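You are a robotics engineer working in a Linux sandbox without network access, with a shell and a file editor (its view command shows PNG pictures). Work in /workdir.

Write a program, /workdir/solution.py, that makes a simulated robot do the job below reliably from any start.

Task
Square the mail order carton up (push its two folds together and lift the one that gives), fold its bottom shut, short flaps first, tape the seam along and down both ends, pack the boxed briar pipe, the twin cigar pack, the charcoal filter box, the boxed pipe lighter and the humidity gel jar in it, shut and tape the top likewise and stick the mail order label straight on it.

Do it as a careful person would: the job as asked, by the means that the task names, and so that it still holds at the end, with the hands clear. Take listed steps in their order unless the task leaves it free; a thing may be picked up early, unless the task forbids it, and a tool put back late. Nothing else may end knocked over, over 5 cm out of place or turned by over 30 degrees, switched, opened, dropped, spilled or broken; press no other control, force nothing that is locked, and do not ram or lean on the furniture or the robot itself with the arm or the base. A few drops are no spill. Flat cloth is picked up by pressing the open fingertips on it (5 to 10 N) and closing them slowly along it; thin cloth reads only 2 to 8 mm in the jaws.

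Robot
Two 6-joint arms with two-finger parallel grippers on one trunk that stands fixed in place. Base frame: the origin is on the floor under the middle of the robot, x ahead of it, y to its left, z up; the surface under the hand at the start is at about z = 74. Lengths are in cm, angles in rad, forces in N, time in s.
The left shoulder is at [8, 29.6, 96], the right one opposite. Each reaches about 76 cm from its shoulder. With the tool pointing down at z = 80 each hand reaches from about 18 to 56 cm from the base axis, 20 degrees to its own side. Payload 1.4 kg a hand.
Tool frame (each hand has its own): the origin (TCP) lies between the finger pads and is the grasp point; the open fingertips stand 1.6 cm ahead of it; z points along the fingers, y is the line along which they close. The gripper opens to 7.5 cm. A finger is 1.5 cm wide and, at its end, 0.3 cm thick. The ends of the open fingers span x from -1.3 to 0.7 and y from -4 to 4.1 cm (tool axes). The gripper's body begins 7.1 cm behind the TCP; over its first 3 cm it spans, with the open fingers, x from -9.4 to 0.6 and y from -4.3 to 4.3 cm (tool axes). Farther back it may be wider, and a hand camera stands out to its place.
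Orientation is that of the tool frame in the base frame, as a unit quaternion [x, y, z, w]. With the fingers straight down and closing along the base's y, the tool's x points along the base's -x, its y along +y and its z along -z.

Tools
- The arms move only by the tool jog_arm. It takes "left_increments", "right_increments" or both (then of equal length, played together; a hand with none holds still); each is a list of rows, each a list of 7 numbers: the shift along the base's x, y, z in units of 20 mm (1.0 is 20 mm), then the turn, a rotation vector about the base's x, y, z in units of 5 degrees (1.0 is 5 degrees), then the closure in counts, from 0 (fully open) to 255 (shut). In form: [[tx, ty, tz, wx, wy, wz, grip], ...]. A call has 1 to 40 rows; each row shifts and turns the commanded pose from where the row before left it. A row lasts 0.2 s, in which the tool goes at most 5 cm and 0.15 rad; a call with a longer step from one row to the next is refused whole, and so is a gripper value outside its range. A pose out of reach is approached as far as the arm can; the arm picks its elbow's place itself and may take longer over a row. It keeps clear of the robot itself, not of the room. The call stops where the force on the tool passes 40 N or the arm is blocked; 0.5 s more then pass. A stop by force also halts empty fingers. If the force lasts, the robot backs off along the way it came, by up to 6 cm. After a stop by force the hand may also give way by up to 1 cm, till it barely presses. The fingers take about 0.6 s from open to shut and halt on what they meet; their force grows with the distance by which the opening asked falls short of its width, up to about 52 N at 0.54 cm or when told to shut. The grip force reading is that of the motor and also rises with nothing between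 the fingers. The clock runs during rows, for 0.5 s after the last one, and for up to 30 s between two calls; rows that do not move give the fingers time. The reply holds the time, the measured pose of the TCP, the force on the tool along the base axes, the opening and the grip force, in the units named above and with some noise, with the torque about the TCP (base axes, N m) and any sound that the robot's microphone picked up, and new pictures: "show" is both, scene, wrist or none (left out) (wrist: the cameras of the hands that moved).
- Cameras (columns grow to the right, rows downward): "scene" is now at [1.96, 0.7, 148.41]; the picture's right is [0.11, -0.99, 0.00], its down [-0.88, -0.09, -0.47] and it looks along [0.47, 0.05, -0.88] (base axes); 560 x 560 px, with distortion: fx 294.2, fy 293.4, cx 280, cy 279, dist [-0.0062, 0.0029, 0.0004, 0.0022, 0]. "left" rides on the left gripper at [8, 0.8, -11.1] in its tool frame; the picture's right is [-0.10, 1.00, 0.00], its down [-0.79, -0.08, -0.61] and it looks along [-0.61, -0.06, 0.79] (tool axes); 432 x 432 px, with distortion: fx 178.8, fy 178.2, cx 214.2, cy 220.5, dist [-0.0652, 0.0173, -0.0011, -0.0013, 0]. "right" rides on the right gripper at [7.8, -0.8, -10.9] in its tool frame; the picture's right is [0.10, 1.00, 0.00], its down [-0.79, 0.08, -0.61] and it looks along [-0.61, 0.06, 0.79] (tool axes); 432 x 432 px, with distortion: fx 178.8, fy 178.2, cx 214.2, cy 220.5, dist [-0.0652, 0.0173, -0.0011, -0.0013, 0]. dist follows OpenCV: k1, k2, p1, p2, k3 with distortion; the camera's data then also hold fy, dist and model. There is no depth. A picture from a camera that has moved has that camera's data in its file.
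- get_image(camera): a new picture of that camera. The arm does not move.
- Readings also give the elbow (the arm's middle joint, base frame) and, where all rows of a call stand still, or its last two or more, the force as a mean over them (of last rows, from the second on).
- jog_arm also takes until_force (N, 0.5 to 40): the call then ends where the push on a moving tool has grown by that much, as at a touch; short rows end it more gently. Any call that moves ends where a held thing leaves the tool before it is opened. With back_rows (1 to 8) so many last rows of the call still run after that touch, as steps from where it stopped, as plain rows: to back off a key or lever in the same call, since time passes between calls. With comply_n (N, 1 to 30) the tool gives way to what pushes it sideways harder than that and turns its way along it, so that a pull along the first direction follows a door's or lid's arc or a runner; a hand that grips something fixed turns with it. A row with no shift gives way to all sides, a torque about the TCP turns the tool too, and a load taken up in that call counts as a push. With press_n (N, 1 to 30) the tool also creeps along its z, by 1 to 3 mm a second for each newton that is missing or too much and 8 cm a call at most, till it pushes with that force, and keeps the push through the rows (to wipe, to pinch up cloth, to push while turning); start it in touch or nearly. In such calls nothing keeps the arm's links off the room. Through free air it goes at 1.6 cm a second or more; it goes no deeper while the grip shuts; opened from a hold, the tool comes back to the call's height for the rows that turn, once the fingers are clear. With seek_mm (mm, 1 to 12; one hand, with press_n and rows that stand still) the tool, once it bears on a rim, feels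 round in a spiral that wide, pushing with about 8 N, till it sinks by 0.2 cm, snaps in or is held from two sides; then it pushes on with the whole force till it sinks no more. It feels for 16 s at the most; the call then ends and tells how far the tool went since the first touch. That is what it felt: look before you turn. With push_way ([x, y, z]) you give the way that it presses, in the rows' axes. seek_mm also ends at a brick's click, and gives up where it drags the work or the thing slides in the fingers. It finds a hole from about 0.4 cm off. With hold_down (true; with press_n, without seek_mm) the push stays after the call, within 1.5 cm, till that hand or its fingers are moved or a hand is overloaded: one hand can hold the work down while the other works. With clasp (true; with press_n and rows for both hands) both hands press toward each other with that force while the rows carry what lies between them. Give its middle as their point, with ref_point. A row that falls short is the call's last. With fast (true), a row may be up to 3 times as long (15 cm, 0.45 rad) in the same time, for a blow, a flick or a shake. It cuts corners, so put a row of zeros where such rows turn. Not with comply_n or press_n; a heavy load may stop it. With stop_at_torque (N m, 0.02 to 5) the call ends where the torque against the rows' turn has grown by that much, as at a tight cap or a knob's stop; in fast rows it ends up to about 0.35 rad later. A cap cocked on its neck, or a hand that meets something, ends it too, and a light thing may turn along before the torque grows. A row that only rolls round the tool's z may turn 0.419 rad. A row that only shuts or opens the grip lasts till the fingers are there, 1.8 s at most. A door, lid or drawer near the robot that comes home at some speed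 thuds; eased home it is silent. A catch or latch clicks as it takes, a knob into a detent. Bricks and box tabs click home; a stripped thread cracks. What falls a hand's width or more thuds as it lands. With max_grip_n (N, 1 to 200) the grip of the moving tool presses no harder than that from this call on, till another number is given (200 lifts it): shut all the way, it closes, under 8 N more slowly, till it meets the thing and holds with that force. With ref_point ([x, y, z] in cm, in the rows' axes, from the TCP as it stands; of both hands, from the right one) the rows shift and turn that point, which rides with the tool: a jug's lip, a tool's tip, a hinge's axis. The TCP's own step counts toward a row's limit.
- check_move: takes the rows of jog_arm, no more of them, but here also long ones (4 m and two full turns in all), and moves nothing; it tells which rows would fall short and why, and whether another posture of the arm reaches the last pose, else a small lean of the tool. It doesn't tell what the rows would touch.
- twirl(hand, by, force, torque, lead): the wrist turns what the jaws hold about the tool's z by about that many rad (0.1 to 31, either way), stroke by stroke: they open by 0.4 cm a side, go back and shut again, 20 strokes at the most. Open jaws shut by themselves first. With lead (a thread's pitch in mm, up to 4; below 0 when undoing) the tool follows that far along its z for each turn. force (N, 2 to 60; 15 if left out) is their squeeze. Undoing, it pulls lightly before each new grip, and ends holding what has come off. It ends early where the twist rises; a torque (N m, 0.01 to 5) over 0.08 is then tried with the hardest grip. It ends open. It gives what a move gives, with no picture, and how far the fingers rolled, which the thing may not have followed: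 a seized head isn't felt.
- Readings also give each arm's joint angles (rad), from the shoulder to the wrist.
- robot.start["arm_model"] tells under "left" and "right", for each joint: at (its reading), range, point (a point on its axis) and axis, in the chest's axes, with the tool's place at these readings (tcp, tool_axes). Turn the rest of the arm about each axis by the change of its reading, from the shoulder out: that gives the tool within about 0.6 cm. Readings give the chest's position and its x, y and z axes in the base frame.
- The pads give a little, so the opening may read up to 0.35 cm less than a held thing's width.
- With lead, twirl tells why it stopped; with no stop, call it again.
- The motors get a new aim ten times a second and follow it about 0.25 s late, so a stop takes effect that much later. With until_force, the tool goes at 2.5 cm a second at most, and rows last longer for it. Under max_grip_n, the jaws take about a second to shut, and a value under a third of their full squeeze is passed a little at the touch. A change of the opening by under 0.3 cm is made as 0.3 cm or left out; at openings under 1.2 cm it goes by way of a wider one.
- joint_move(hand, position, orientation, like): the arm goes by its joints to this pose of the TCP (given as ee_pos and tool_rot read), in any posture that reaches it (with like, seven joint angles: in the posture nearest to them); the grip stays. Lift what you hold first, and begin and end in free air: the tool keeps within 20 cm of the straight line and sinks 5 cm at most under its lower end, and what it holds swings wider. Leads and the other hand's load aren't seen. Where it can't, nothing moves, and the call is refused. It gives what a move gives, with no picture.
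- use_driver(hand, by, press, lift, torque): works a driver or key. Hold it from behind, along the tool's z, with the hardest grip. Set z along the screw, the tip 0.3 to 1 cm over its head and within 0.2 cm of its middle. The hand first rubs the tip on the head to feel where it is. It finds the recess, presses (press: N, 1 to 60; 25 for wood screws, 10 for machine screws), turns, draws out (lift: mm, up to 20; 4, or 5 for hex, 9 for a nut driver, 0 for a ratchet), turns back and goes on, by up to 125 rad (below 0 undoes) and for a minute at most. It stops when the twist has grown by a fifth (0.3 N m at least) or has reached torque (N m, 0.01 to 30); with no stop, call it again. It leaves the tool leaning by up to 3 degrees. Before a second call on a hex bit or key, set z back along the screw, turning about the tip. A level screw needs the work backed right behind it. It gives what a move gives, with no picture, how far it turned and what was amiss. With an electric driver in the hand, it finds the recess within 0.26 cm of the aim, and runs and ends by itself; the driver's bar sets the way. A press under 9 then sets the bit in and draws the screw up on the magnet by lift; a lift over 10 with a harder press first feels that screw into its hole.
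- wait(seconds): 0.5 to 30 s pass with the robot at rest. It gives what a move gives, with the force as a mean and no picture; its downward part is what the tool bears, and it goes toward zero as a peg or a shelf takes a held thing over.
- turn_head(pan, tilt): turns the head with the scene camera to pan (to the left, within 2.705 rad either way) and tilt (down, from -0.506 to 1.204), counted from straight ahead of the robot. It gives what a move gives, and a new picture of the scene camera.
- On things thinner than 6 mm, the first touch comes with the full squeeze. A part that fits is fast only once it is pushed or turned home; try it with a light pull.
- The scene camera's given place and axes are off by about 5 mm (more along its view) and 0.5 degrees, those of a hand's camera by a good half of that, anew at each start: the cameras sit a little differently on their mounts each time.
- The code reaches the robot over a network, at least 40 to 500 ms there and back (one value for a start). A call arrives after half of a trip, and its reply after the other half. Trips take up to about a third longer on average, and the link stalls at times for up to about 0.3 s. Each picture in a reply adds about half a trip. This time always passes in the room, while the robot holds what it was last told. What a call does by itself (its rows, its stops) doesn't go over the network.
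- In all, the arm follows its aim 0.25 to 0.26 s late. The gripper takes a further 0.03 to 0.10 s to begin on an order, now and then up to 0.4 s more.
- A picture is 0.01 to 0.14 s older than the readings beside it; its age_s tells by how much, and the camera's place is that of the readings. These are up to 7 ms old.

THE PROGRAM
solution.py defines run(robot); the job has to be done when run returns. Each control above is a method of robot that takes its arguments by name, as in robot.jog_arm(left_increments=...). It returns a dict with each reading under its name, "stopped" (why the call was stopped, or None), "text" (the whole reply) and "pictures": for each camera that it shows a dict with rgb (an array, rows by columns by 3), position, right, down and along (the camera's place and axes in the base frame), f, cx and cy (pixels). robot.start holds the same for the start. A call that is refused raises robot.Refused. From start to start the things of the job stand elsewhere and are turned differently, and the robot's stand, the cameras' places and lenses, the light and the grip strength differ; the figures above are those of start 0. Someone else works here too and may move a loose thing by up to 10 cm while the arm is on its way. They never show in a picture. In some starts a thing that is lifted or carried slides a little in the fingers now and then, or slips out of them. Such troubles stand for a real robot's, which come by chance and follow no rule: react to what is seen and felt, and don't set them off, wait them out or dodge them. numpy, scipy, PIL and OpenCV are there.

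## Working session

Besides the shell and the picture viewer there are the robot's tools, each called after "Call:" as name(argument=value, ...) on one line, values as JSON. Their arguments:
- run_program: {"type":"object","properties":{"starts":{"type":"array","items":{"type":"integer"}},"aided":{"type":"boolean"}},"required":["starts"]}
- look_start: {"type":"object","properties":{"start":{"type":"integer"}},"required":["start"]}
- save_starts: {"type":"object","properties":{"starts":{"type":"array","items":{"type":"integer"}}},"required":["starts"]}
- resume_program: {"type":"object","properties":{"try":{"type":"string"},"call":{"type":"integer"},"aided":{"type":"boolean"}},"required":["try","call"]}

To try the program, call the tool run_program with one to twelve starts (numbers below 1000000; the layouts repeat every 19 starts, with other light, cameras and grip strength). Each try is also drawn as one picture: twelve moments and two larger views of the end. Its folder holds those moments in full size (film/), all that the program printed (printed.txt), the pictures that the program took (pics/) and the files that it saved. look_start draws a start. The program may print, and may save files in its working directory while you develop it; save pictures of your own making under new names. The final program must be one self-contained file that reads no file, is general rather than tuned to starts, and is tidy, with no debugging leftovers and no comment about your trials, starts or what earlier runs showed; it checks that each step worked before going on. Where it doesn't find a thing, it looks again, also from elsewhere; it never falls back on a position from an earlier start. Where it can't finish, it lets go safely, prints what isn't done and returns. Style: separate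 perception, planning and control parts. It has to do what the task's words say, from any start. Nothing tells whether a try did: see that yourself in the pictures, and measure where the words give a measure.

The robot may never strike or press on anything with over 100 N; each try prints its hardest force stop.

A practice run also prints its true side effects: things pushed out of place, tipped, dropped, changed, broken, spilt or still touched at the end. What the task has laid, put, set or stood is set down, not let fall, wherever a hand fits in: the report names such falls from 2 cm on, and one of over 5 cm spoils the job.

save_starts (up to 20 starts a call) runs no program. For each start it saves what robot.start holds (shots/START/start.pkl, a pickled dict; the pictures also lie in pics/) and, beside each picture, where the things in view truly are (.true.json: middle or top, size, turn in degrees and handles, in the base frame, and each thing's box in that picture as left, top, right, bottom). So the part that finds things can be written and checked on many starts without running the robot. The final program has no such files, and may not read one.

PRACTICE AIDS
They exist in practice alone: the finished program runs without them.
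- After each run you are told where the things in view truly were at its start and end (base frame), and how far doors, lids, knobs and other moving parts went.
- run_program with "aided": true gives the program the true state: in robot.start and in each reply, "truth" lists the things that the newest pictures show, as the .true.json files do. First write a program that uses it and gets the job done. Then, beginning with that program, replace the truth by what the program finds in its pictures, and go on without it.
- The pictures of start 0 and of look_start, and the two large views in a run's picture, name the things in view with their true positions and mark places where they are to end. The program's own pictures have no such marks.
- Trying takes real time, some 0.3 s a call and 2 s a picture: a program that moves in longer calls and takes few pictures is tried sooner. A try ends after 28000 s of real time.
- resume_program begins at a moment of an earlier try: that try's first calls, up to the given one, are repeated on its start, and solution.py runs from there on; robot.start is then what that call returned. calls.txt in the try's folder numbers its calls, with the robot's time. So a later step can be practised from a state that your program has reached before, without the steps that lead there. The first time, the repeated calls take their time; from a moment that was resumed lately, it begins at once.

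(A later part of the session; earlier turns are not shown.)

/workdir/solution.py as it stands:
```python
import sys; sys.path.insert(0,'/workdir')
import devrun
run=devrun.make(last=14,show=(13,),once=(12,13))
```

```bash
cd /workdir; ls; wc src/*.py; cat mk.sh from.sh end.sh
```

```text
__pycache__
body.pkl
calq.pkl
cam.py
dev.py
devrun.py
dry.py
dv.py
e.py
ed.py
end.sh
fitgun.py
fitk.py
from.sh
hand.py
idf.py
idf2.py
idf3.py
kin.py
kv.py
lay.py
lib.py
m.py
mk.sh
mont.py
o.sh
ov.py
pics
pr.sh
probe.pkl
rd.py
runs
s10.py
s11.py
s12.py
s13.py
s14.py
s2.py
s3.py
s4.py
s5.py
s6.py
s7.py
s8.py
s9.py
scenes.pkl
search1.py
shots
solution.py
src
start0
t1.py
t2.py
t3.py
t4.py
t5.py
t6.py
t7.py
tcal.py
tcost.py
tdraw.py
tdry.py
tfind.py
tlay.py
tp.py
tplan.py
tq.py
twhy.py
v
worlds.pkl
wr.pkl
wr.py
   149    539   4238 src/10_geometry.py
   158   1022   7928 src/15_arm.py
   233   1342  11186 src/20_vision.py
   177   1201   9119 src/25_things.py
    76    395   3507 src/30_calibration.py
   147    783   6866 src/35_world.py
   170    959   8257 src/40_planning.py
   289   2035  15134 src/45_gestures.py
   196   1289  12436 src/50_layout.py
   215   1084  10171 src/60_control.py
   209    967  10116 src/70_skills.py
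   332   1301  16338 src/80_job.py
  2351  12917 115296 total
#!/bin/bash
printf "import sys; sys.path.insert(0,'/workdir')\nimport devrun\nrun=devrun.make($1)\n" > /workdir/solution.py
#!/bin/bash
# from.sh START STAGE [run]: log from a stage on
r=${3:-$(ls /workdir/runs | sort -V | tail -1 | cut -d_ -f1)}
for d in $(ls -d /workdir/runs/${r}_start$1 | sort -V); do echo "## $(basename $d) $(grep layout $d/out.txt | cut -d' ' -f3-)"; awk "/===== $2 /{f=1} f" $d/out.txt | cut -c1-150; done
#!/bin/bash
r=${1:-$(ls /workdir/runs | sort -V | tail -1 | cut -d_ -f1)}
for d in $(ls -d /workdir/runs/${r}_start* | sort -V); do echo "## $(basename $d) $(grep ===== $d/out.txt | tail -1) | $(grep square_up $d/out.txt | grep -oE ' W[0-9]+' | tail -2 | tr -d '\n')"; grep -E 'END|PRINT' $d/out.txt | cut -c1-130; done
```

```bash
cd /workdir; cat src/80_job.py
```

```text
# ======================================================================================
# The job
# ======================================================================================

class Job(Worker):
    def __init__(self, robot):
        super().__init__(robot)
        self.layout = self.gun_rest = self.label_style = None
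        self.used = set()

    def steps(self):
        """The job's parts, each with the steps that it takes."""
        step = functools.partial
        folds = self.fold_left_flap, self.fold_right_flap, self.fold_near_flap, self.fold_far_flap
        return {"look round": [self.get_ready], "make room": [self.lay_out, *[self.make_room] * 2],
                "square the carton up": [self.square_up],
                "fold the bottom shut": [step(fold, BOTTOM) for fold in (self.stand_up, *folds)],
                "tape the bottom": [step(self.tape, BOTTOM)],
                "turn the carton over": [self.lay_down, step(self.stand_up, TOP)],
                **{f"pack the {name}": [step(self.pack, name)] for name in SLOTS},
                "fold the top shut": [step(fold, TOP) for fold in folds], "tape the top": [step(self.tape, TOP)],
                "stick the label on": [self.stick_label], "put the tape gun back": [self.return_gun]}

    def attempt(self, step):
        """Tries a step up to four times; after trouble it lets go and looks what is where."""
        for tries_left in (3, 2, 1, 0):
            try:
                return step()
            except Trouble as trouble:
                print(f"Trouble: {trouble}.")
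                self.let_go()
                if not tries_left:
                    raise
                if self.world.carton:
                    self.find_carton(loose=1 if self.world.carton.shear > 80 else 10)
                self.find(*(name for name in SHAPES if name not in {LEAFLET, *self.world.places, *self.used}))

    def note(self, **changes):
        self.world.carton = self.world.carton.but(**changes)

    def lay_out(self):
        self.layout, self.gun_rest = Layout(self.world, self.arms), self.world.places[GUN]

    def make_room(self):
        for name in sorted(GOODS, key=lambda name: norm(self.world.places[name].at() - self.arms[LEFT].shoulder)):
            if not (self.layout.is_aside(name) and self.layout.is_handy(name)):
                self.stage(name)

    def stage(self, name):
        """Brings a good into the left hand's reach, and then to a better spot."""
        for _ in range(4):
            if self.layout.is_in_reach(name):
                break
            plan = self.layout.plan_handover(name)
            if plan:
                self.shift(name, *plan)
                self.park(*SIDE)
                break
            self.draw_nearer(name)
        plan = self.layout.plan_staging(name)
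        if plan:
            self.shift(name, *plan)
            self.park(*SIDE)
            self.find(name)

    def draw_nearer(self, name):
        gesture, toward = self.layout.plan_rake(name)
        way, = self.approach(name, lambda: replace(self.world.places[name], yaw=toward.yaw), gesture)
        self.body.move(**{gesture.hand: way["enter"]}, speed=6)
        self.body.settle(gesture.hand)
        self.body.move(**{gesture.hand: way["draw"] + way["leave"]}, speed=5)
        self.park(*SIDE)
        self.find(name)

    def finger_span(self):
        return norm(self.body.left.pose().point - self.body.right.pose().point)

    def square_up(self):
        if self.world.carton and self.world.carton.shear < 8:
            self.world.places[FLAT], self.world.carton = self.world.carton.place, None
        if self.world.carton:
            left, right = self.approach(CARTON, lambda: self.world.carton.place, *(
                push_fold(hand, round(self.world.carton.shear)).only("enter", "land", "open") for hand in SIDE))
            self.body.move(left["enter"] + left["land"], right["enter"] + right["land"], speed=5)
        else:
            left, right = self.crack_folds()
            self.world.carton = Carton(self.world.places.pop(FLAT), lying=True, shear=20)
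            self.used.add(FLAT)
        self.guesses = [self.world.carton.but(shear=OPENED_SHEAR)]
        self.body.move(left["crack"][-1:] + left["open"], right["crack"][-1:] + right["open"], speed=7, hold=10)
        self.body.move(left["leave"], right["leave"], speed=6)
        self.note(shear=OPENED_SHEAR)
        self.guesses = [self.world.carton.but(shear=20)]
        self.find_carton(loose=15)
        expect(self.world.carton.shear > 38, "the carton has not opened")

    def crack_folds(self):
        """Takes the flat carton by its folds to its place, and pushes them together until they give."""
        place = self.layout.opening
        left, right = self.approach(FLAT, lambda: self.world.places[FLAT], *(
            push_fold(hand).only("enter", "land", costs=self.rate(push_fold(hand).only("carry", "open"), place, FLAT)) for hand in SIDE))
        self.body.move(left["enter"], right["enter"], speed=5)
        self.body.settle(*SIDE)
        self.body.move(left["land"], right["land"], speed=5)
        expect(self.finger_span() > LENGTH + WIDTH - 1.5, "the fingers have slid over the folds")
        self.body.move(left.gliding("carry", place), right.gliding("carry", place), speed=5)
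        left, right, self.world.places[FLAT] = left.at(place), right.at(place), place
        for push_left, push_right in zip(left["push"], right["push"]):
            self.body.move(left["carry"] + [push_left], right["carry"] + [push_right], hold=3)
            self.body.move(left["crack"], right["crack"], speed=6, hold=2)
            if self.finger_span() < LENGTH + WIDTH - 1.7:
                return left, right
        self.body.move(left["land"][::-1], right["land"][::-1], speed=5)
        raise Trouble("the folds did not give")

    def stand_up(self, end):
        """Swings the lying carton up by a flap."""
        carton, target, hand = self.world.carton, self.layout.setting[end], self.body.right
        if not carton.lying:
            return
        start, = self.approach(CARTON, lambda: flap_lift(self.world.carton)[1], self.layout.lift_to_setting(carton, end))
        self.body.move(right=start["enter"], speed=6)
        self.body.move(right=start["hook"], speed=4, hold=3)
        self.body.move(right=start["raise"], speed=6, hold=3)
        expect(0.1 < hand.width < 1, "the flap is not in the fingers")
        parts = np.linspace(0, 1, len(start["swing"]))
        ways = [start.at(start.place.toward(target.sub(flap_lift(carton)[2]), part)) for part in parts]
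        middle = target.sub(WIDTH / 2 * (1 - sind(carton.shear)), WIDTH / 2 * cosd(carton.shear))
        hand.cargo = Cargo.of([], ways[-1]["set"][-1], CARTON_WEIGHT, middle.at(up=carton.height - WALL / 2))
        self.guesses = [carton.but(place=middle, lying=lying) for lying in (False, True)]
        self.body.move(right=[way["swing"][k] for k, way in enumerate(ways)], speed=8)
        hand.cargo = Cargo()
        self.body.move(right=ways[-1]["set"], speed=5)
        for _ in range(3):
            leaning = target.local(target.at() + hand.miss)[0]
            if abs(leaning) > 0.35:
                self.body.move(right=hand.aim.moved(target.at(2.5 * leaning) - target.at()), speed=5)
                middle = middle.sub(2.5 * leaning)
        self.note(place=middle, lying=False)
        self.guesses, self.pinched[RIGHT] = [], hold_far_flap().way(start.style, self.rim())
        self.release(RIGHT)
        self.find_carton(loose=8 if end == BOTTOM else 1)

    def glide(self, hand, place):
        """Draws the carton to another place by the flap that a hand holds."""
        way = self.pinched[hand]
        rim = replace(place, z=way.place.z)
        aims = way.gliding("rest", rim)
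        self.body.move(**{hand: [aim.but(force=2.5 * Z) for aim in aims] + aims[-1:]}, speed=6)
        self.note(place=place)
        self.pinched[hand] = way.at(rim)

    def push_against_hold(self, hand, aims, **options):
        """Moves a hand, while the other one, which holds the carton, takes up its push."""
        holder = self.other(hand)
        self.body.move(**{hand: aims, holder.name: [holder.aim.but(force=holder.aim.force * Z - aim.force * (0.8, 0.8, 0))
                                                    for aim in aims]}, **options)

    def push_flap(self, gesture):
        """Goes on as the flap gives, and pushes harder where it rubs."""
        hand, holder = self.body.hands[gesture.hand], self.other(gesture.hand)
        way, = self.approach(CARTON, self.rim, gesture)
        self.body.move(**{hand.name: way["enter"]}, speed=7)
        for aim in way["fold"]:
            for more in (0, 3, 6):
                self.push_against_hold(hand.name, [aim.but(force=aim.force + more * unit(aim.force))], speed=5)
                lag = (holder.miss * (1, 1, 0) - hand.miss) @ unit(aim.force)
                if lag < 1.2:
                    break
            if lag > 3:
                break
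        self.push_against_hold(hand.name, way["leave"] if lag < 3 else way["leave"][-1:])
        expect(lag < 2, "a flap did not fold")

    def fold_left_flap(self, end):
        """The first flap also holds the walls square."""
        place = self.layout.folding[end]
        costs = hold_far_flap().only("rest").rate(self.arms[RIGHT], standing(place, end).rim, self.world.obstacles())
        self.pinch(hold_far_flap().only("enter", costs=costs))
        self.guesses = [self.world.carton]
        self.push_flap(fold_short_flap(LEFT, DEEPEST_FOLD[end], min(self.world.carton.shear, 90)))
        self.note(shear=88, upper=(0, 0, 0, SPRING_BACK * DEEPEST_FOLD[end]))
        self.glide(RIGHT, place)
        expect(self.see_carton(), "the carton is not square")

    def hold_near_flap(self):
        return self.pinch(pinch_near_flap(max(round(self.world.carton.upper[0]), 0)))

    def fold_right_flap(self, end):
        self.hold_near_flap()
        self.release(RIGHT)
        self.push_flap(fold_short_flap(RIGHT, DEEPEST_FOLD[end]))
        self.note(upper=(0, SPRING_BACK * DEEPEST_FOLD[end]) * 2)

    def fold_near_flap(self, end):
        """The right hand holds the short flaps down until the near flap lies over them."""
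        pinch = self.hold_near_flap()
        bridge, = self.approach(CARTON, self.rim, bridge_short_flaps())
        self.body.move(right=bridge["enter"] + bridge["press"], speed=5)
        self.body.move(pinch["half"], speed=5)
        folded = norm(self.body.left.miss) < 2.5
        self.body.move(right=bridge["leave"], speed=8)
        expect(folded, f"the near {end} flap did not fold")
        self.body.move(pinch["fold"], speed=5)
        self.note(upper=(50, 86, 0, 86))

    def fold_far_flap(self, end):
        """Then takes the carton to where it is taped."""
        pinch = self.hold_near_flap()
        self.body.move(pinch["fold"][-1], speed=5)
        self.push_flap(draw_far_flap())
        self.note(upper=AJAR)
        self.park(RIGHT)
        self.body.move(pinch["rest"], speed=5)
        self.glide(LEFT, self.layout.taping[end])
        self.release(LEFT)
        self.find_carton()
        expect(min(self.world.carton.upper) > 25, "the long flaps are not folded")

    def fetch_gun(self):
        self.find(GUN)
        if self.rate(take_gun(True), self.world.places[GUN], GUN).min() > 0.6:
            plan = self.layout.plan_gun_turn()
            if plan:
                self.shift(GUN, *plan)
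        self.pick(GUN, take_gun(True))

    def hold_shut(self):
        press, = self.approach(CARTON, self.rim, press_for_taping(self.arms, self.rim()))
        self.body.move(press["enter"], speed=6)
        for aim in press["press"]:
            self.body.move(aim, speed=3)
            if self.body.left.miss[2] > 1.2:
                self.body.move([aim.moved(press.place.at(left=slide) - press.place.at()) for slide in (2.5, -2.5, 0)], speed=4)
        expect(abs(self.body.left.miss[2]) < 1.5, "the long flaps are not held shut")
        self.note(upper=CLOSED)
        return press

    def roll_tape(self, way, *parts):
        """Runs the gun on, and tells whether tape was heard to come off the roll."""
        self.body.heard = ""
        for part in parts:
            self.body.move(right=way[part], speed=4)
        return "rip" in self.body.heard

    def tape(self, end):
        self.fetch_gun()
        press = self.hold_shut()
        way, = self.approach(CARTON, self.rim, run_tape(gun_grip()).only("enter"))
        laid = [self.roll_tape(way, "enter", "first wall"), self.roll_tape(way, "first edge", "first half")]
        self.body.move(press["back"])
        self.see_carton()
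        way = way.at(self.rim())
        laid += [self.roll_tape(way, "second half"), self.roll_tape(way, "second edge", "second wall", "cut", "leave")]
        cut = "snap" in self.body.heard
        self.body.move(press["leave"])
        self.park(LEFT)
        self.set_down(RIGHT)
        self.guesses = [self.world.carton.but(upper=AJAR)]
        self.find_carton()
        expect(all(laid) and cut and min(self.world.carton.upper) > 75, f"the {end} is not taped from end to end")

    def lay_down(self):
        """Lets the carton swing onto its side."""
        if self.world.carton.lying:
            return
        place = self.layout.lying
        left, right = self.approach(CARTON, lambda: self.world.carton.place, *(
            tongs(hand).only("enter", costs=tongs(hand).only("lower").rate(self.arms[hand], place)) for hand in SIDE))
        self.body.move(left["enter"] + left["lift"], right["enter"] + right["lift"], speed=6)
        left, right = left.at(place), right.at(place)
        self.guesses, self.world.carton = [self.world.carton], Carton(place, lying=True, lower=CLOSED)
        self.body.move(left["lower"], right["lower"], speed=6)
        self.body.move(left["leave"], right["leave"], speed=6)
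        self.find_carton()
        expect(self.world.carton.lying, "the carton does not lie on its side")

    def pack(self, name):
        if not self.layout.is_handy(name):
            self.stage(name)
        gesture, turns = packing_grasp(name, self.arms[LEFT], self.world.carton)
        style = self.pick(name, gesture)
        way, = self.approach(CARTON, lambda: self.world.carton.place.sub(*SLOTS[name]).sub(yaw=turns[style]),
                             gesture.in_style(style).only("carry"))
        self.put(LEFT, way["set"])
        self.used.add(name)
        self.sight(LEFT)
        self.find_carton()

    def label_spot(self):
        return self.rim().sub(*LABEL_SPOT)

    def stick_label(self):
        self.find(FEEDER)
        gesture = carry_label().only("enter", "peel", costs=self.rate(carry_label().only("lay", "rub"), self.label_spot()))
        way, = self.approach(FEEDER, lambda: self.world.places[FEEDER].sub(up=FEEDER_HEIGHT), gesture)
        self.body.move(right=way["enter"], speed=5)
        self.body.settle(RIGHT)
        self.body.grip(RIGHT)
        self.body.move(right=way["peel"], speed=4)
        self.sight(RIGHT)
        way, = self.approach(CARTON, self.label_spot, gesture.in_style(way.style).only("lay"))
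        self.body.move(right=way["lay"], speed=4)
        self.body.settle(RIGHT)
        for aim in way["pin"]:
            self.body.move(right=aim, speed=3, hold=1)
            self.sight(RIGHT)
        self.body.move(right=way["rub"] + way["leave"], speed=5)
        self.sight(RIGHT)
        self.find_carton()
        label = fit_label(*self.look(), self.label_spot())
        expect(label and label.is_near(self.label_spot(), 4, 10), "the label is not straight on the carton")

    def return_gun(self):
        self.find(GUN)
        if not self.world.places[GUN].is_near(self.gun_rest, 3, 20):
            self.shift(GUN, take_gun(False).only(costs=self.rate(take_gun(False), self.gun_rest, GUN)), self.gun_rest)
        self.park(*SIDE)


def run(robot):
    job = Job(robot)
    parts = job.steps()
    for done, steps in enumerate(parts.values()):
        try:
            for step in steps:
                job.attempt(step)
        except (Trouble, robot.Refused) as trouble:
            print(f"Stopped: {trouble}. Not done: {'; '.join(list(parts)[done:])}.")
            return
    print("The carton is packed, taped and labelled.")
```

```bash
cd /workdir; cat src/60_control.py src/70_skills.py
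```

```text
# ======================================================================================
# Control
# ======================================================================================

ROW_TIME, ROW_SHIFT, ROW_TURN, ROWS_PER_CALL = 0.2, 4.6, 0.14, 40
FRICTION_LAG = np.radians([0.2, 0.47, 0.36, 0.26, 0.45, 0.3])
SAG = np.radians([0.0, 0.15, -0.24, 0.08, -0.04, 0.09])
HARDEST_GRIP = 200
SLIPPED = re.compile(r"row (?P<row>\d+) \((?P<hand>left|right) hand\): the held thing left")
FELL_SHORT = re.compile(r"(?P<hand>left|right) hand out of reach.*?row (?P<row>\d+).*?short by (?P<by>[\d.]+) cm")


class Trouble(Exception):
    """A step did not work."""


def expect(condition, trouble):
    if not condition:
        raise Trouble(trouble)


@dataclass
class Cargo:
    """What a hand carries, in tool axes."""
    boxes: list = ()
    weight: float = 0.0
    centre: np.ndarray = field(default_factory=ZERO.copy)

    @classmethod
    def of(cls, boxes, aim, weight, centre):
        return cls([(box - aim.tcp) @ aim.axes for box in boxes], weight, (centre - aim.tcp) @ aim.axes)

    @property
    def balls(self):
        return np.pad(filled(self.boxes, 2.5), ((0, 0), (0, 1))) if self.boxes else ()


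class Hand:
    """One soft arm: it pushes by being told to go beyond where it is meant to be."""

    def __init__(self, name, reply):
        self.name, self.arm, self.cargo = name, Arm(name), Cargo()
        self.read(reply)
        self.aim = Aim(ZERO, DOWN, self.width)
        self.give_in()

    def read(self, reply):
        self.readings = np.array(reply[self.name + "_joint angles"], float)[[0, 1, 3, 4, 5, 6]]
        self.width = reply[self.name + "_grip_width"]
        self.read_pose = (np.array(reply[self.name + "_ee_pos"], float),
                          Rotation.from_quat(reply[self.name + "_tool_rot"]).as_matrix())

    def give_in(self):
        """Takes the measured pose as the aim, as the robot does after a stop."""
        self.aim, self.wanted = self.pose(), self.joints
        self.told, self.told_pose = self.readings, self.read_pose
        self.lag = self.trim = np.zeros(6)

    def recalibrate(self, arm):
        self.wanted = self.wanted + arm.offsets - self.arm.offsets
        self.arm = arm
        self.aim = self.pose(self.wanted)

    @property
    def joints(self):
        return self.readings + self.arm.offsets

    def pose(self, joints=None):
        tcp, axes, _, _ = self.arm.chain(self.joints if joints is None else joints)
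        return Aim(tcp + axes @ self.aim.ref, axes, self.aim.opening, ref=self.aim.ref)

    @property
    def miss(self):
        return self.pose().point - self.aim.point

    def balls(self, loaded=True):
        return self.arm.balls(self.joints, self.width, self.cargo.balls if loaded else ())

    def held_boxes(self):
        pose = self.pose()
        return [pose.tcp + box @ pose.axes.T for box in self.cargo.boxes]

    def order(self, joints, aim):
        """The joint readings to ask for, so that the arm gets to `joints` and pushes as aimed."""
        tcp, axes, _, _ = self.arm.chain(joints)
        strain = self.arm.strain(joints, aim.point, aim.force, aim.moment)
        strain = strain + self.arm.strain(joints, tcp + axes @ self.cargo.centre, self.cargo.weight * Z)
        self.lag = np.clip(self.lag + 2 * (joints - self.wanted), -FRICTION_LAG, FRICTION_LAG)
        self.trim = self.trim * np.exp(-3 * np.abs(joints - self.wanted).max())
        self.wanted, self.aim = joints, aim
        order = joints + strain + self.lag + SAG + self.trim - self.arm.offsets
        return np.clip(order, JOINT_LOW - 0.02, JOINT_HIGH + 0.02)

    def trail(self, order, count):
        return np.linspace(self.told, order, count + 1)

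    def rows_needed(self, order):
        tcps, axes, _, _ = Arm(self.name).chain(self.trail(order, 8))
        shifts, turns = norm(np.diff(tcps, axis=0)), norm(to_rotvec(axes[1:] @ axes[:-1].swapaxes(1, 2)))
        return int(8 * max(shifts.max() / ROW_SHIFT, turns.max() / ROW_TURN)) + 1

    def tell(self, order):
        self.told, self.told_pose = order, Arm(self.name).chain(order)[:2]

    def row(self, order):
        tcp, axes = self.told_pose
        self.tell(order)
        shift, turned = self.told_pose[0] - tcp, np.degrees(to_rotvec(self.told_pose[1] @ axes.T))
        return [*(shift / 2).tolist(), *(turned / 5).tolist(), int(round(255 * (1 - np.clip(self.aim.opening / WIDE, 0, 1))))]

    def halt(self, before, order, short):
        """Notes that the rows have ended `short` cm before an order."""
        length = norm(np.subtract(*Arm(self.name).chain(np.array([before, order]))[0]))
        self.tell(order + (before - order) * min(short / (length + 1e-6), 1))


class Body:
    """Moves the two arms and takes pictures."""

    def __init__(self, robot):
        self.robot = robot
        self.hands = {name: Hand(name, robot.start) for name in SIDE}
        self.left, self.right = self.hands[LEFT], self.hands[RIGHT]
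        self.heard = ""

    def play(self, steps, **options):
        """Sends steps, each {hand: (joints, aim)}, as rows.

        It goes on where a mere flap has left the fingers, or where a row has fallen a little short.
        """
        hands = {name: self.hands[name] for name in steps[0]}
        rows, trails, owners = {name: [] for name in hands}, {name: [hand.told] for name, hand in hands.items()}, [0]
        for k, step in enumerate(steps):
            orders = {name: hand.order(*step[name]) for name, hand in hands.items()}
            count = max(hand.rows_needed(orders[name]) for name, hand in hands.items())
            owners += [k] * count
            for name, hand in hands.items():
                trails[name] += list(hand.trail(orders[name], count)[1:])
                rows[name] += [hand.row(order) for order in trails[name][-count:]]
        still = {name: (hand.wanted, hand.aim) for name, hand in self.hands.items()}
        for first in range(0, len(owners) - 1, ROWS_PER_CALL):
            increments = {name + "_increments": rows[name][first:first + ROWS_PER_CALL] for name in hands}
            reply = self.take(self.robot.jog_arm(**increments, **options))
            slip, short = SLIPPED.search(reply["stopped"] or ""), FELL_SHORT.search(reply["text"])
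            if slip and not self.hands[slip["hand"]].cargo.weight:
                return self.play([{**still, **step} for step in steps[owners[first + int(slip["row"])]:]], **options)
            expect(not reply["stopped"], reply["stopped"])
            if short:
                row = first + int(short["row"])
                for name, hand in hands.items():
                    hand.halt(*trails[name][row - 1:row + 1], float(short["by"]) * (name == short["hand"]))
                expect(float(short["by"]) < 3, f"the {short['hand']} arm is hemmed in")
                return self.play(steps[owners[row] + 1:], **options) if owners[row] < owners[-1] else None

    def take(self, reply):
        self.heard += reply.get("heard") or ""
        for hand in self.hands.values():
            hand.read(reply)
            if reply["stopped"]:
                hand.give_in()
        return reply

    def move(self, left=None, right=None, speed=10.0, hold=0, **options):
        """Takes the hands in step through their aims, on straight lines."""
        ways = {name: way if isinstance(way, list) else [way] for name, way in ((LEFT, left), (RIGHT, right)) if way}
        starts = {name: self.hands[name].aim for name in ways}
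        steps = []
        for k in range(max(map(len, ways.values()))):
            ends = {name: way[min(k, len(way) - 1)] for name, way in ways.items()}
            time = max(starts[name].time_to(ends[name], speed) for name in ways)
            for part in np.linspace(0, 1, int(time / ROW_TIME) + 2)[1:]:
                aims = {name: starts[name].toward(ends[name], part) for name in ways}
                steps.append({name: (self.hands[name].arm.reach(aim), aim) for name, aim in aims.items()})
            starts = ends
        self.play(steps + steps[-1:] * hold, **options)

    def swing(self, routes, opening=None, pace=1.0):
        """Takes hands through postures, {hand: [joints]}, on straight lines of their joints."""
        paths = {name: np.array([self.hands[name].wanted, *route]) for name, route in routes.items()}
        lengths = {name: np.cumsum(np.r_[0, np.abs(np.diff(path, axis=0)).max(1) + 1e-6]) for name, path in paths.items()}
        count = int(max(length[-1] for length in lengths.values()) / (0.09 * pace)) + 1
        steps = []
        for part in np.cumsum(np.r_[0.25, 0.6, np.ones(count), 0.6, 0.25]) / (count + 1.7):
            step = {}
            for name, path in paths.items():
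                joints = np.array([np.interp(part * lengths[name][-1], lengths[name], angles) for angles in path.T])
                aim = self.hands[name].pose(joints)
                step[name] = joints, aim if opening is None else aim.but(opening=opening)
            steps.append(step)
        self.play(steps)

    def settle(self, *names):
        """Takes out what friction has left between the aims and the measured poses."""
        for name in names:
            hand = self.hands[name]
            hand.trim = hand.trim + np.clip(hand.wanted - hand.joints, -0.015, 0.015)
        self.move(**{name: self.hands[name].aim for name in names})

    def grip(self, name, opening=SHUT, force=HARDEST_GRIP):
        """Shuts or opens the fingers and gives their opening."""
        self.move(**{name: self.hands[name].aim.but(opening=opening)}, hold=4, max_grip_n=force)
        return self.hands[name].width

    def turn_head(self, pan, tilt):
        self.robot.turn_head(pan=pan, tilt=tilt)

    def picture(self, camera):
        """A view in which all that the robot itself covers is marked as hidden."""
        view = View(self.robot.get_image(camera=camera)["pictures"][camera])
        for hand in self.hands.values():
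            centres, radii = hand.balls(loaded=False)
            view = view.without_balls(centres, 1.15 * radii + 0.7)
        return view.without([PLATE], 3) if camera == "scene" else view


# ======================================================================================
# Skills: looking, travelling and carrying
# ======================================================================================

CARTON = "carton"
HOME = {LEFT: np.array([-0.3, -0.61, 1.93, 0.89, 1.38, -0.14]), RIGHT: np.array([-0.96, -0.61, 1.93, 0.89, 1.38, -0.14])}
GAZES = [(-0.15, 1.0, {}), (-0.6, 1.1, {RIGHT: 1.5}), (0.3, 0.95, {LEFT: -0.66})]
CALIBRATION_POSTURES = np.array([[-0.08, 0.28, 1.31, 1.38, 1.25, 1.16], [0.21, -0.26, 2.37, 0.56, 1.78, 0.77],
                                 [0.62, -0.07, 1.6, 1.4, 1.98, 0.37], [0.62, -0.26, 2.16, 1.09, 1.83, -1.2]])
GOODS_GRIP, GOODS_WEIGHT, CARTON_WEIGHT, HANDLE_WIDTH = 14, 0.6, 1.1, 2.2


def holds(hand, name):
    return abs(hand.width - (HANDLE_WIDTH if name == GUN else SHAPES[name].size[1])) < 0.9


class Worker:
    def __init__(self, robot):
        self.body, self.world = Body(robot), World()
        self.carried, self.pinched, self.guesses = {}, {}, []

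    @property
    def arms(self):
        return {name: hand.arm for name, hand in self.body.hands.items()}

    def other(self, hand):
        return self.body.right if hand == LEFT else self.body.left

    def sight(self, hand):
        return Sight(hand, self.body.picture(hand), self.body.hands[hand].readings)

    def look(self, *hands):
        """Views of the scene camera and of the given hands' cameras."""
        errors = self.world.errors
        return [corrected(self.body.picture("scene"), errors["scene"])] + [self.sight(hand).corrected(errors[hand]) for hand in hands]

    def find(self, *names):
        """Searches with the hands parked; for what is missing, again with the head and the arms turned."""
        missing = self.world.survey(*self.look(), names)
        if not missing:
            return
        parked = [hand for hand in SIDE if self.is_parked(hand)]
        for pan, tilt, turns in GAZES[1:] + GAZES[:1]:
            self.body.turn_head(pan, tilt)
            if parked:
                self.body.swing({hand: [HOME[hand] + turns.get(hand, 0) * np.eye(6)[0]] for hand in parked})
            missing = missing and self.world.survey(*self.look(), missing)
        expect(not set(missing) - {LEAFLET}, "not found: " + ", ".join(missing))

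    def get_ready(self):
        self.body.swing({hand: [HOME[hand]] for hand in SIDE})
        self.body.turn_head(*GAZES[0][:2])
        self.find(*SHAPES)
        scene, before, sights = self.body.picture("scene"), dict(self.world.places), []
        for posture in CALIBRATION_POSTURES:
            self.body.swing({hand: [posture] for hand in SIDE})
            sights += [self.sight(hand) for hand in SIDE]
        self.body.swing({hand: [HOME[hand]] for hand in SIDE})
        self.find(*SHAPES)
        marks = {name: before[name] for name in (FLAT, PIPE, FILTERS, LIGHTER, JAR)
                 if norm(before[name].at() - self.world.places[name].at()) < 0.6}
        errors = calibrate(scene, sights, marks) if FLAT in marks else None
        expect(errors, "the cameras could not be calibrated")
        self.world.errors = errors
        for name, hand in self.body.hands.items():
            hand.recalibrate(calibrated_arm(name, errors[name]))
        self.find(*SHAPES)

    def see_carton(self, loose=1.0):
        """Looks with the scene camera and, failing that, with the hands' cameras too."""
        held = [box for hand in self.body.hands.values() for box in hand.held_boxes()]
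        guesses, self.guesses = self.guesses, []
        return any(self.world.follow_carton([view.without(held, 4) for view in self.look(*hands)], loose, guesses)
                   for hands in ((), SIDE))

    def find_carton(self, loose=1.0):
        self.park(*SIDE)
        expect(self.see_carton(loose), "the carton is not as it was left")

    def go(self, name, goal, opening=None):
        hand = self.body.hands[name]
        route = plan_route(hand.arm, hand.wanted, goal, max(hand.width, opening or 0), hand.cargo.balls,
                           self.world.obstacles(carton=True), self.other(name).balls())
        if route is None:
            raise Trouble(f"the {name} arm finds no free way")
        self.body.swing({name: route}, opening, 0.6 if hand.cargo.weight else 1.0)

    def travel(self, hand, aim):
        self.go(hand, self.arms[hand].reach(aim), aim.opening)

    def is_parked(self, hand):
        return np.allclose(self.body.hands[hand].wanted, HOME[hand], atol=0.15)

    def park(self, *hands):
        for hand in hands:
            if not self.is_parked(hand):
                self.go(hand, HOME[hand])

    def rate(self, gesture, place, thing=CARTON):
        handled = self.world.boards if thing == CARTON else self.world.places[thing].put(SHAPES[thing].bounds) * (thing == FEEDER)
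        return gesture.rate(self.arms[gesture.hand], place, self.world.obstacles((thing,), thing != CARTON),
                            handled, self.other(gesture.hand).balls())

    def choose(self, gesture, place, thing=CARTON):
        costs = self.rate(gesture, place, thing)
        if costs.min() > HOPELESS:
            raise Trouble(f"the {gesture.hand} hand cannot get at the {thing}")
        return costs.argmin()

    def approach(self, thing, where, *gestures):
        """Takes the hands to the start of the gestures, looks again, and follows a thing that has been moved.

        where() gives the gestures' frame. Gives the gestures' ways.
        """
        hands = [gesture.hand for gesture in gestures]
        for _ in range(3):
            place = where()
            styles = [self.choose(gesture, place, thing) for gesture in gestures]
            for gesture, style in zip(gestures, styles):
                self.travel(gesture.hand, gesture.way(style, place)[gesture.rated[0]][0])
            if thing == CARTON:
                self.see_carton()
            elif not self.world.confirm(self.look(*hands), thing):
                self.park(*hands)
                self.find(thing)
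                continue
            if where().is_near(place, 2.5, 10):
                return [gesture.way(style, where()) for gesture, style in zip(gestures, styles)]
        raise Trouble(f"the {thing} is not where it was seen")

    def pick(self, name, gesture):
        """Lifts a good or the gun, and gives the style in which it is held."""
        hand = self.body.hands[gesture.hand]
        way, = self.approach(name, lambda: self.world.places[name], gesture)
        above, grip = way["enter"]
        self.body.move(**{hand.name: [above, grip]}, speed=7)
        self.body.settle(hand.name)
        self.body.grip(hand.name, force=HARDEST_GRIP if name == GUN else GOODS_GRIP)
        place = self.world.places.pop(name)
        expect(holds(hand, name), f"the {name} is not in the fingers")
        weight, centre = (GUN_WEIGHT, GUN_CENTRE) if name == GUN else (GOODS_WEIGHT, ZERO)
        hand.cargo = Cargo.of(place.put(SHAPES[name].bounds), grip, weight, place.at(*centre))
        self.carried[hand.name] = name, way
        self.body.move(**{hand.name: above.but(opening=SHUT)}, speed=7)
        expect(holds(hand, name), f"the {name} has left the fingers")
        return way.style

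    def put(self, hand, aims):
        """Lowers what a hand carries through the aims until it bears on its rest, and lets go."""
        (name, _), hand, rest = self.carried[hand], self.body.hands[hand], aims[-1]
        expect(holds(hand, name), f"the {name} has left the fingers")
        down = [aim.but(opening=SHUT) for aim in (*aims[:-1], rest.moved(Z))]
        self.body.move(**{hand.name: down}, speed=7)
        self.body.settle(hand.name)
        self.body.move(**{hand.name: rest.but(opening=SHUT, force=-2 * Z)}, speed=3)
        hand.cargo = Cargo()
        del self.carried[hand.name]
        self.body.move(**{hand.name: rest.but(opening=SHUT, force=-Z)}, hold=2)
        self.body.grip(hand.name, rest.opening)
        self.body.move(**{hand.name: aims[::-1]}, speed=7)

    def set_down(self, hand, spot=None):
        """Sets what a hand carries on a spot, or back where it was."""
        name, way = self.carried[hand]
        way = way.at(spot or way.place)
        self.travel(hand, way["enter"][0].but(opening=SHUT))
        self.put(hand, way["enter"])
        self.world.places[name] = way.place

    def shift(self, name, gesture, spot):
        self.pick(name, gesture)
        self.set_down(gesture.hand, spot)

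    def rim(self):
        return self.world.carton.rim

    def pinch(self, gesture):
        """Takes hold of a flap of the standing carton, unless the hand has it already. Gives the gesture's way."""
        if gesture.hand not in self.pinched:
            way, = self.approach(CARTON, self.rim, gesture)
            self.body.move(**{gesture.hand: way["enter"]}, speed=6)
            expect(0.1 < self.body.grip(gesture.hand) < 1, "the flap is not in the fingers")
            self.pinched[gesture.hand] = way
        return self.pinched[gesture.hand]

    def release(self, hand):
        if hand in self.pinched:
            leave = self.pinched.pop(hand)["leave"]
            self.body.grip(hand, leave[0].opening)
            self.body.move(**{hand: leave}, speed=7)

    def let_go(self):
        """Eases all pushes, backs the hands off, puts back what they carry and parks them."""
        hands = self.body.hands
        self.carried = {name: load for name, load in self.carried.items() if holds(hands[name], load[0])}
        self.pinched = {}
        empty = [name for name in hands if name not in self.carried and not self.is_parked(name)]
        for name in empty:
            hands[name].cargo = Cargo()
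        self.body.move(**{name: hand.pose() for name, hand in hands.items()}, hold=3)
        for name in empty:
            if hands[name].width > 0.1:
                self.body.grip(name, min(hands[name].width + 2.5, WIDE))
            self.body.move(**{name: hands[name].aim.backed(5)}, speed=5)
        self.park(*empty)
        for name in list(self.carried):
            self.set_down(name)
        self.park(*SIDE)
```

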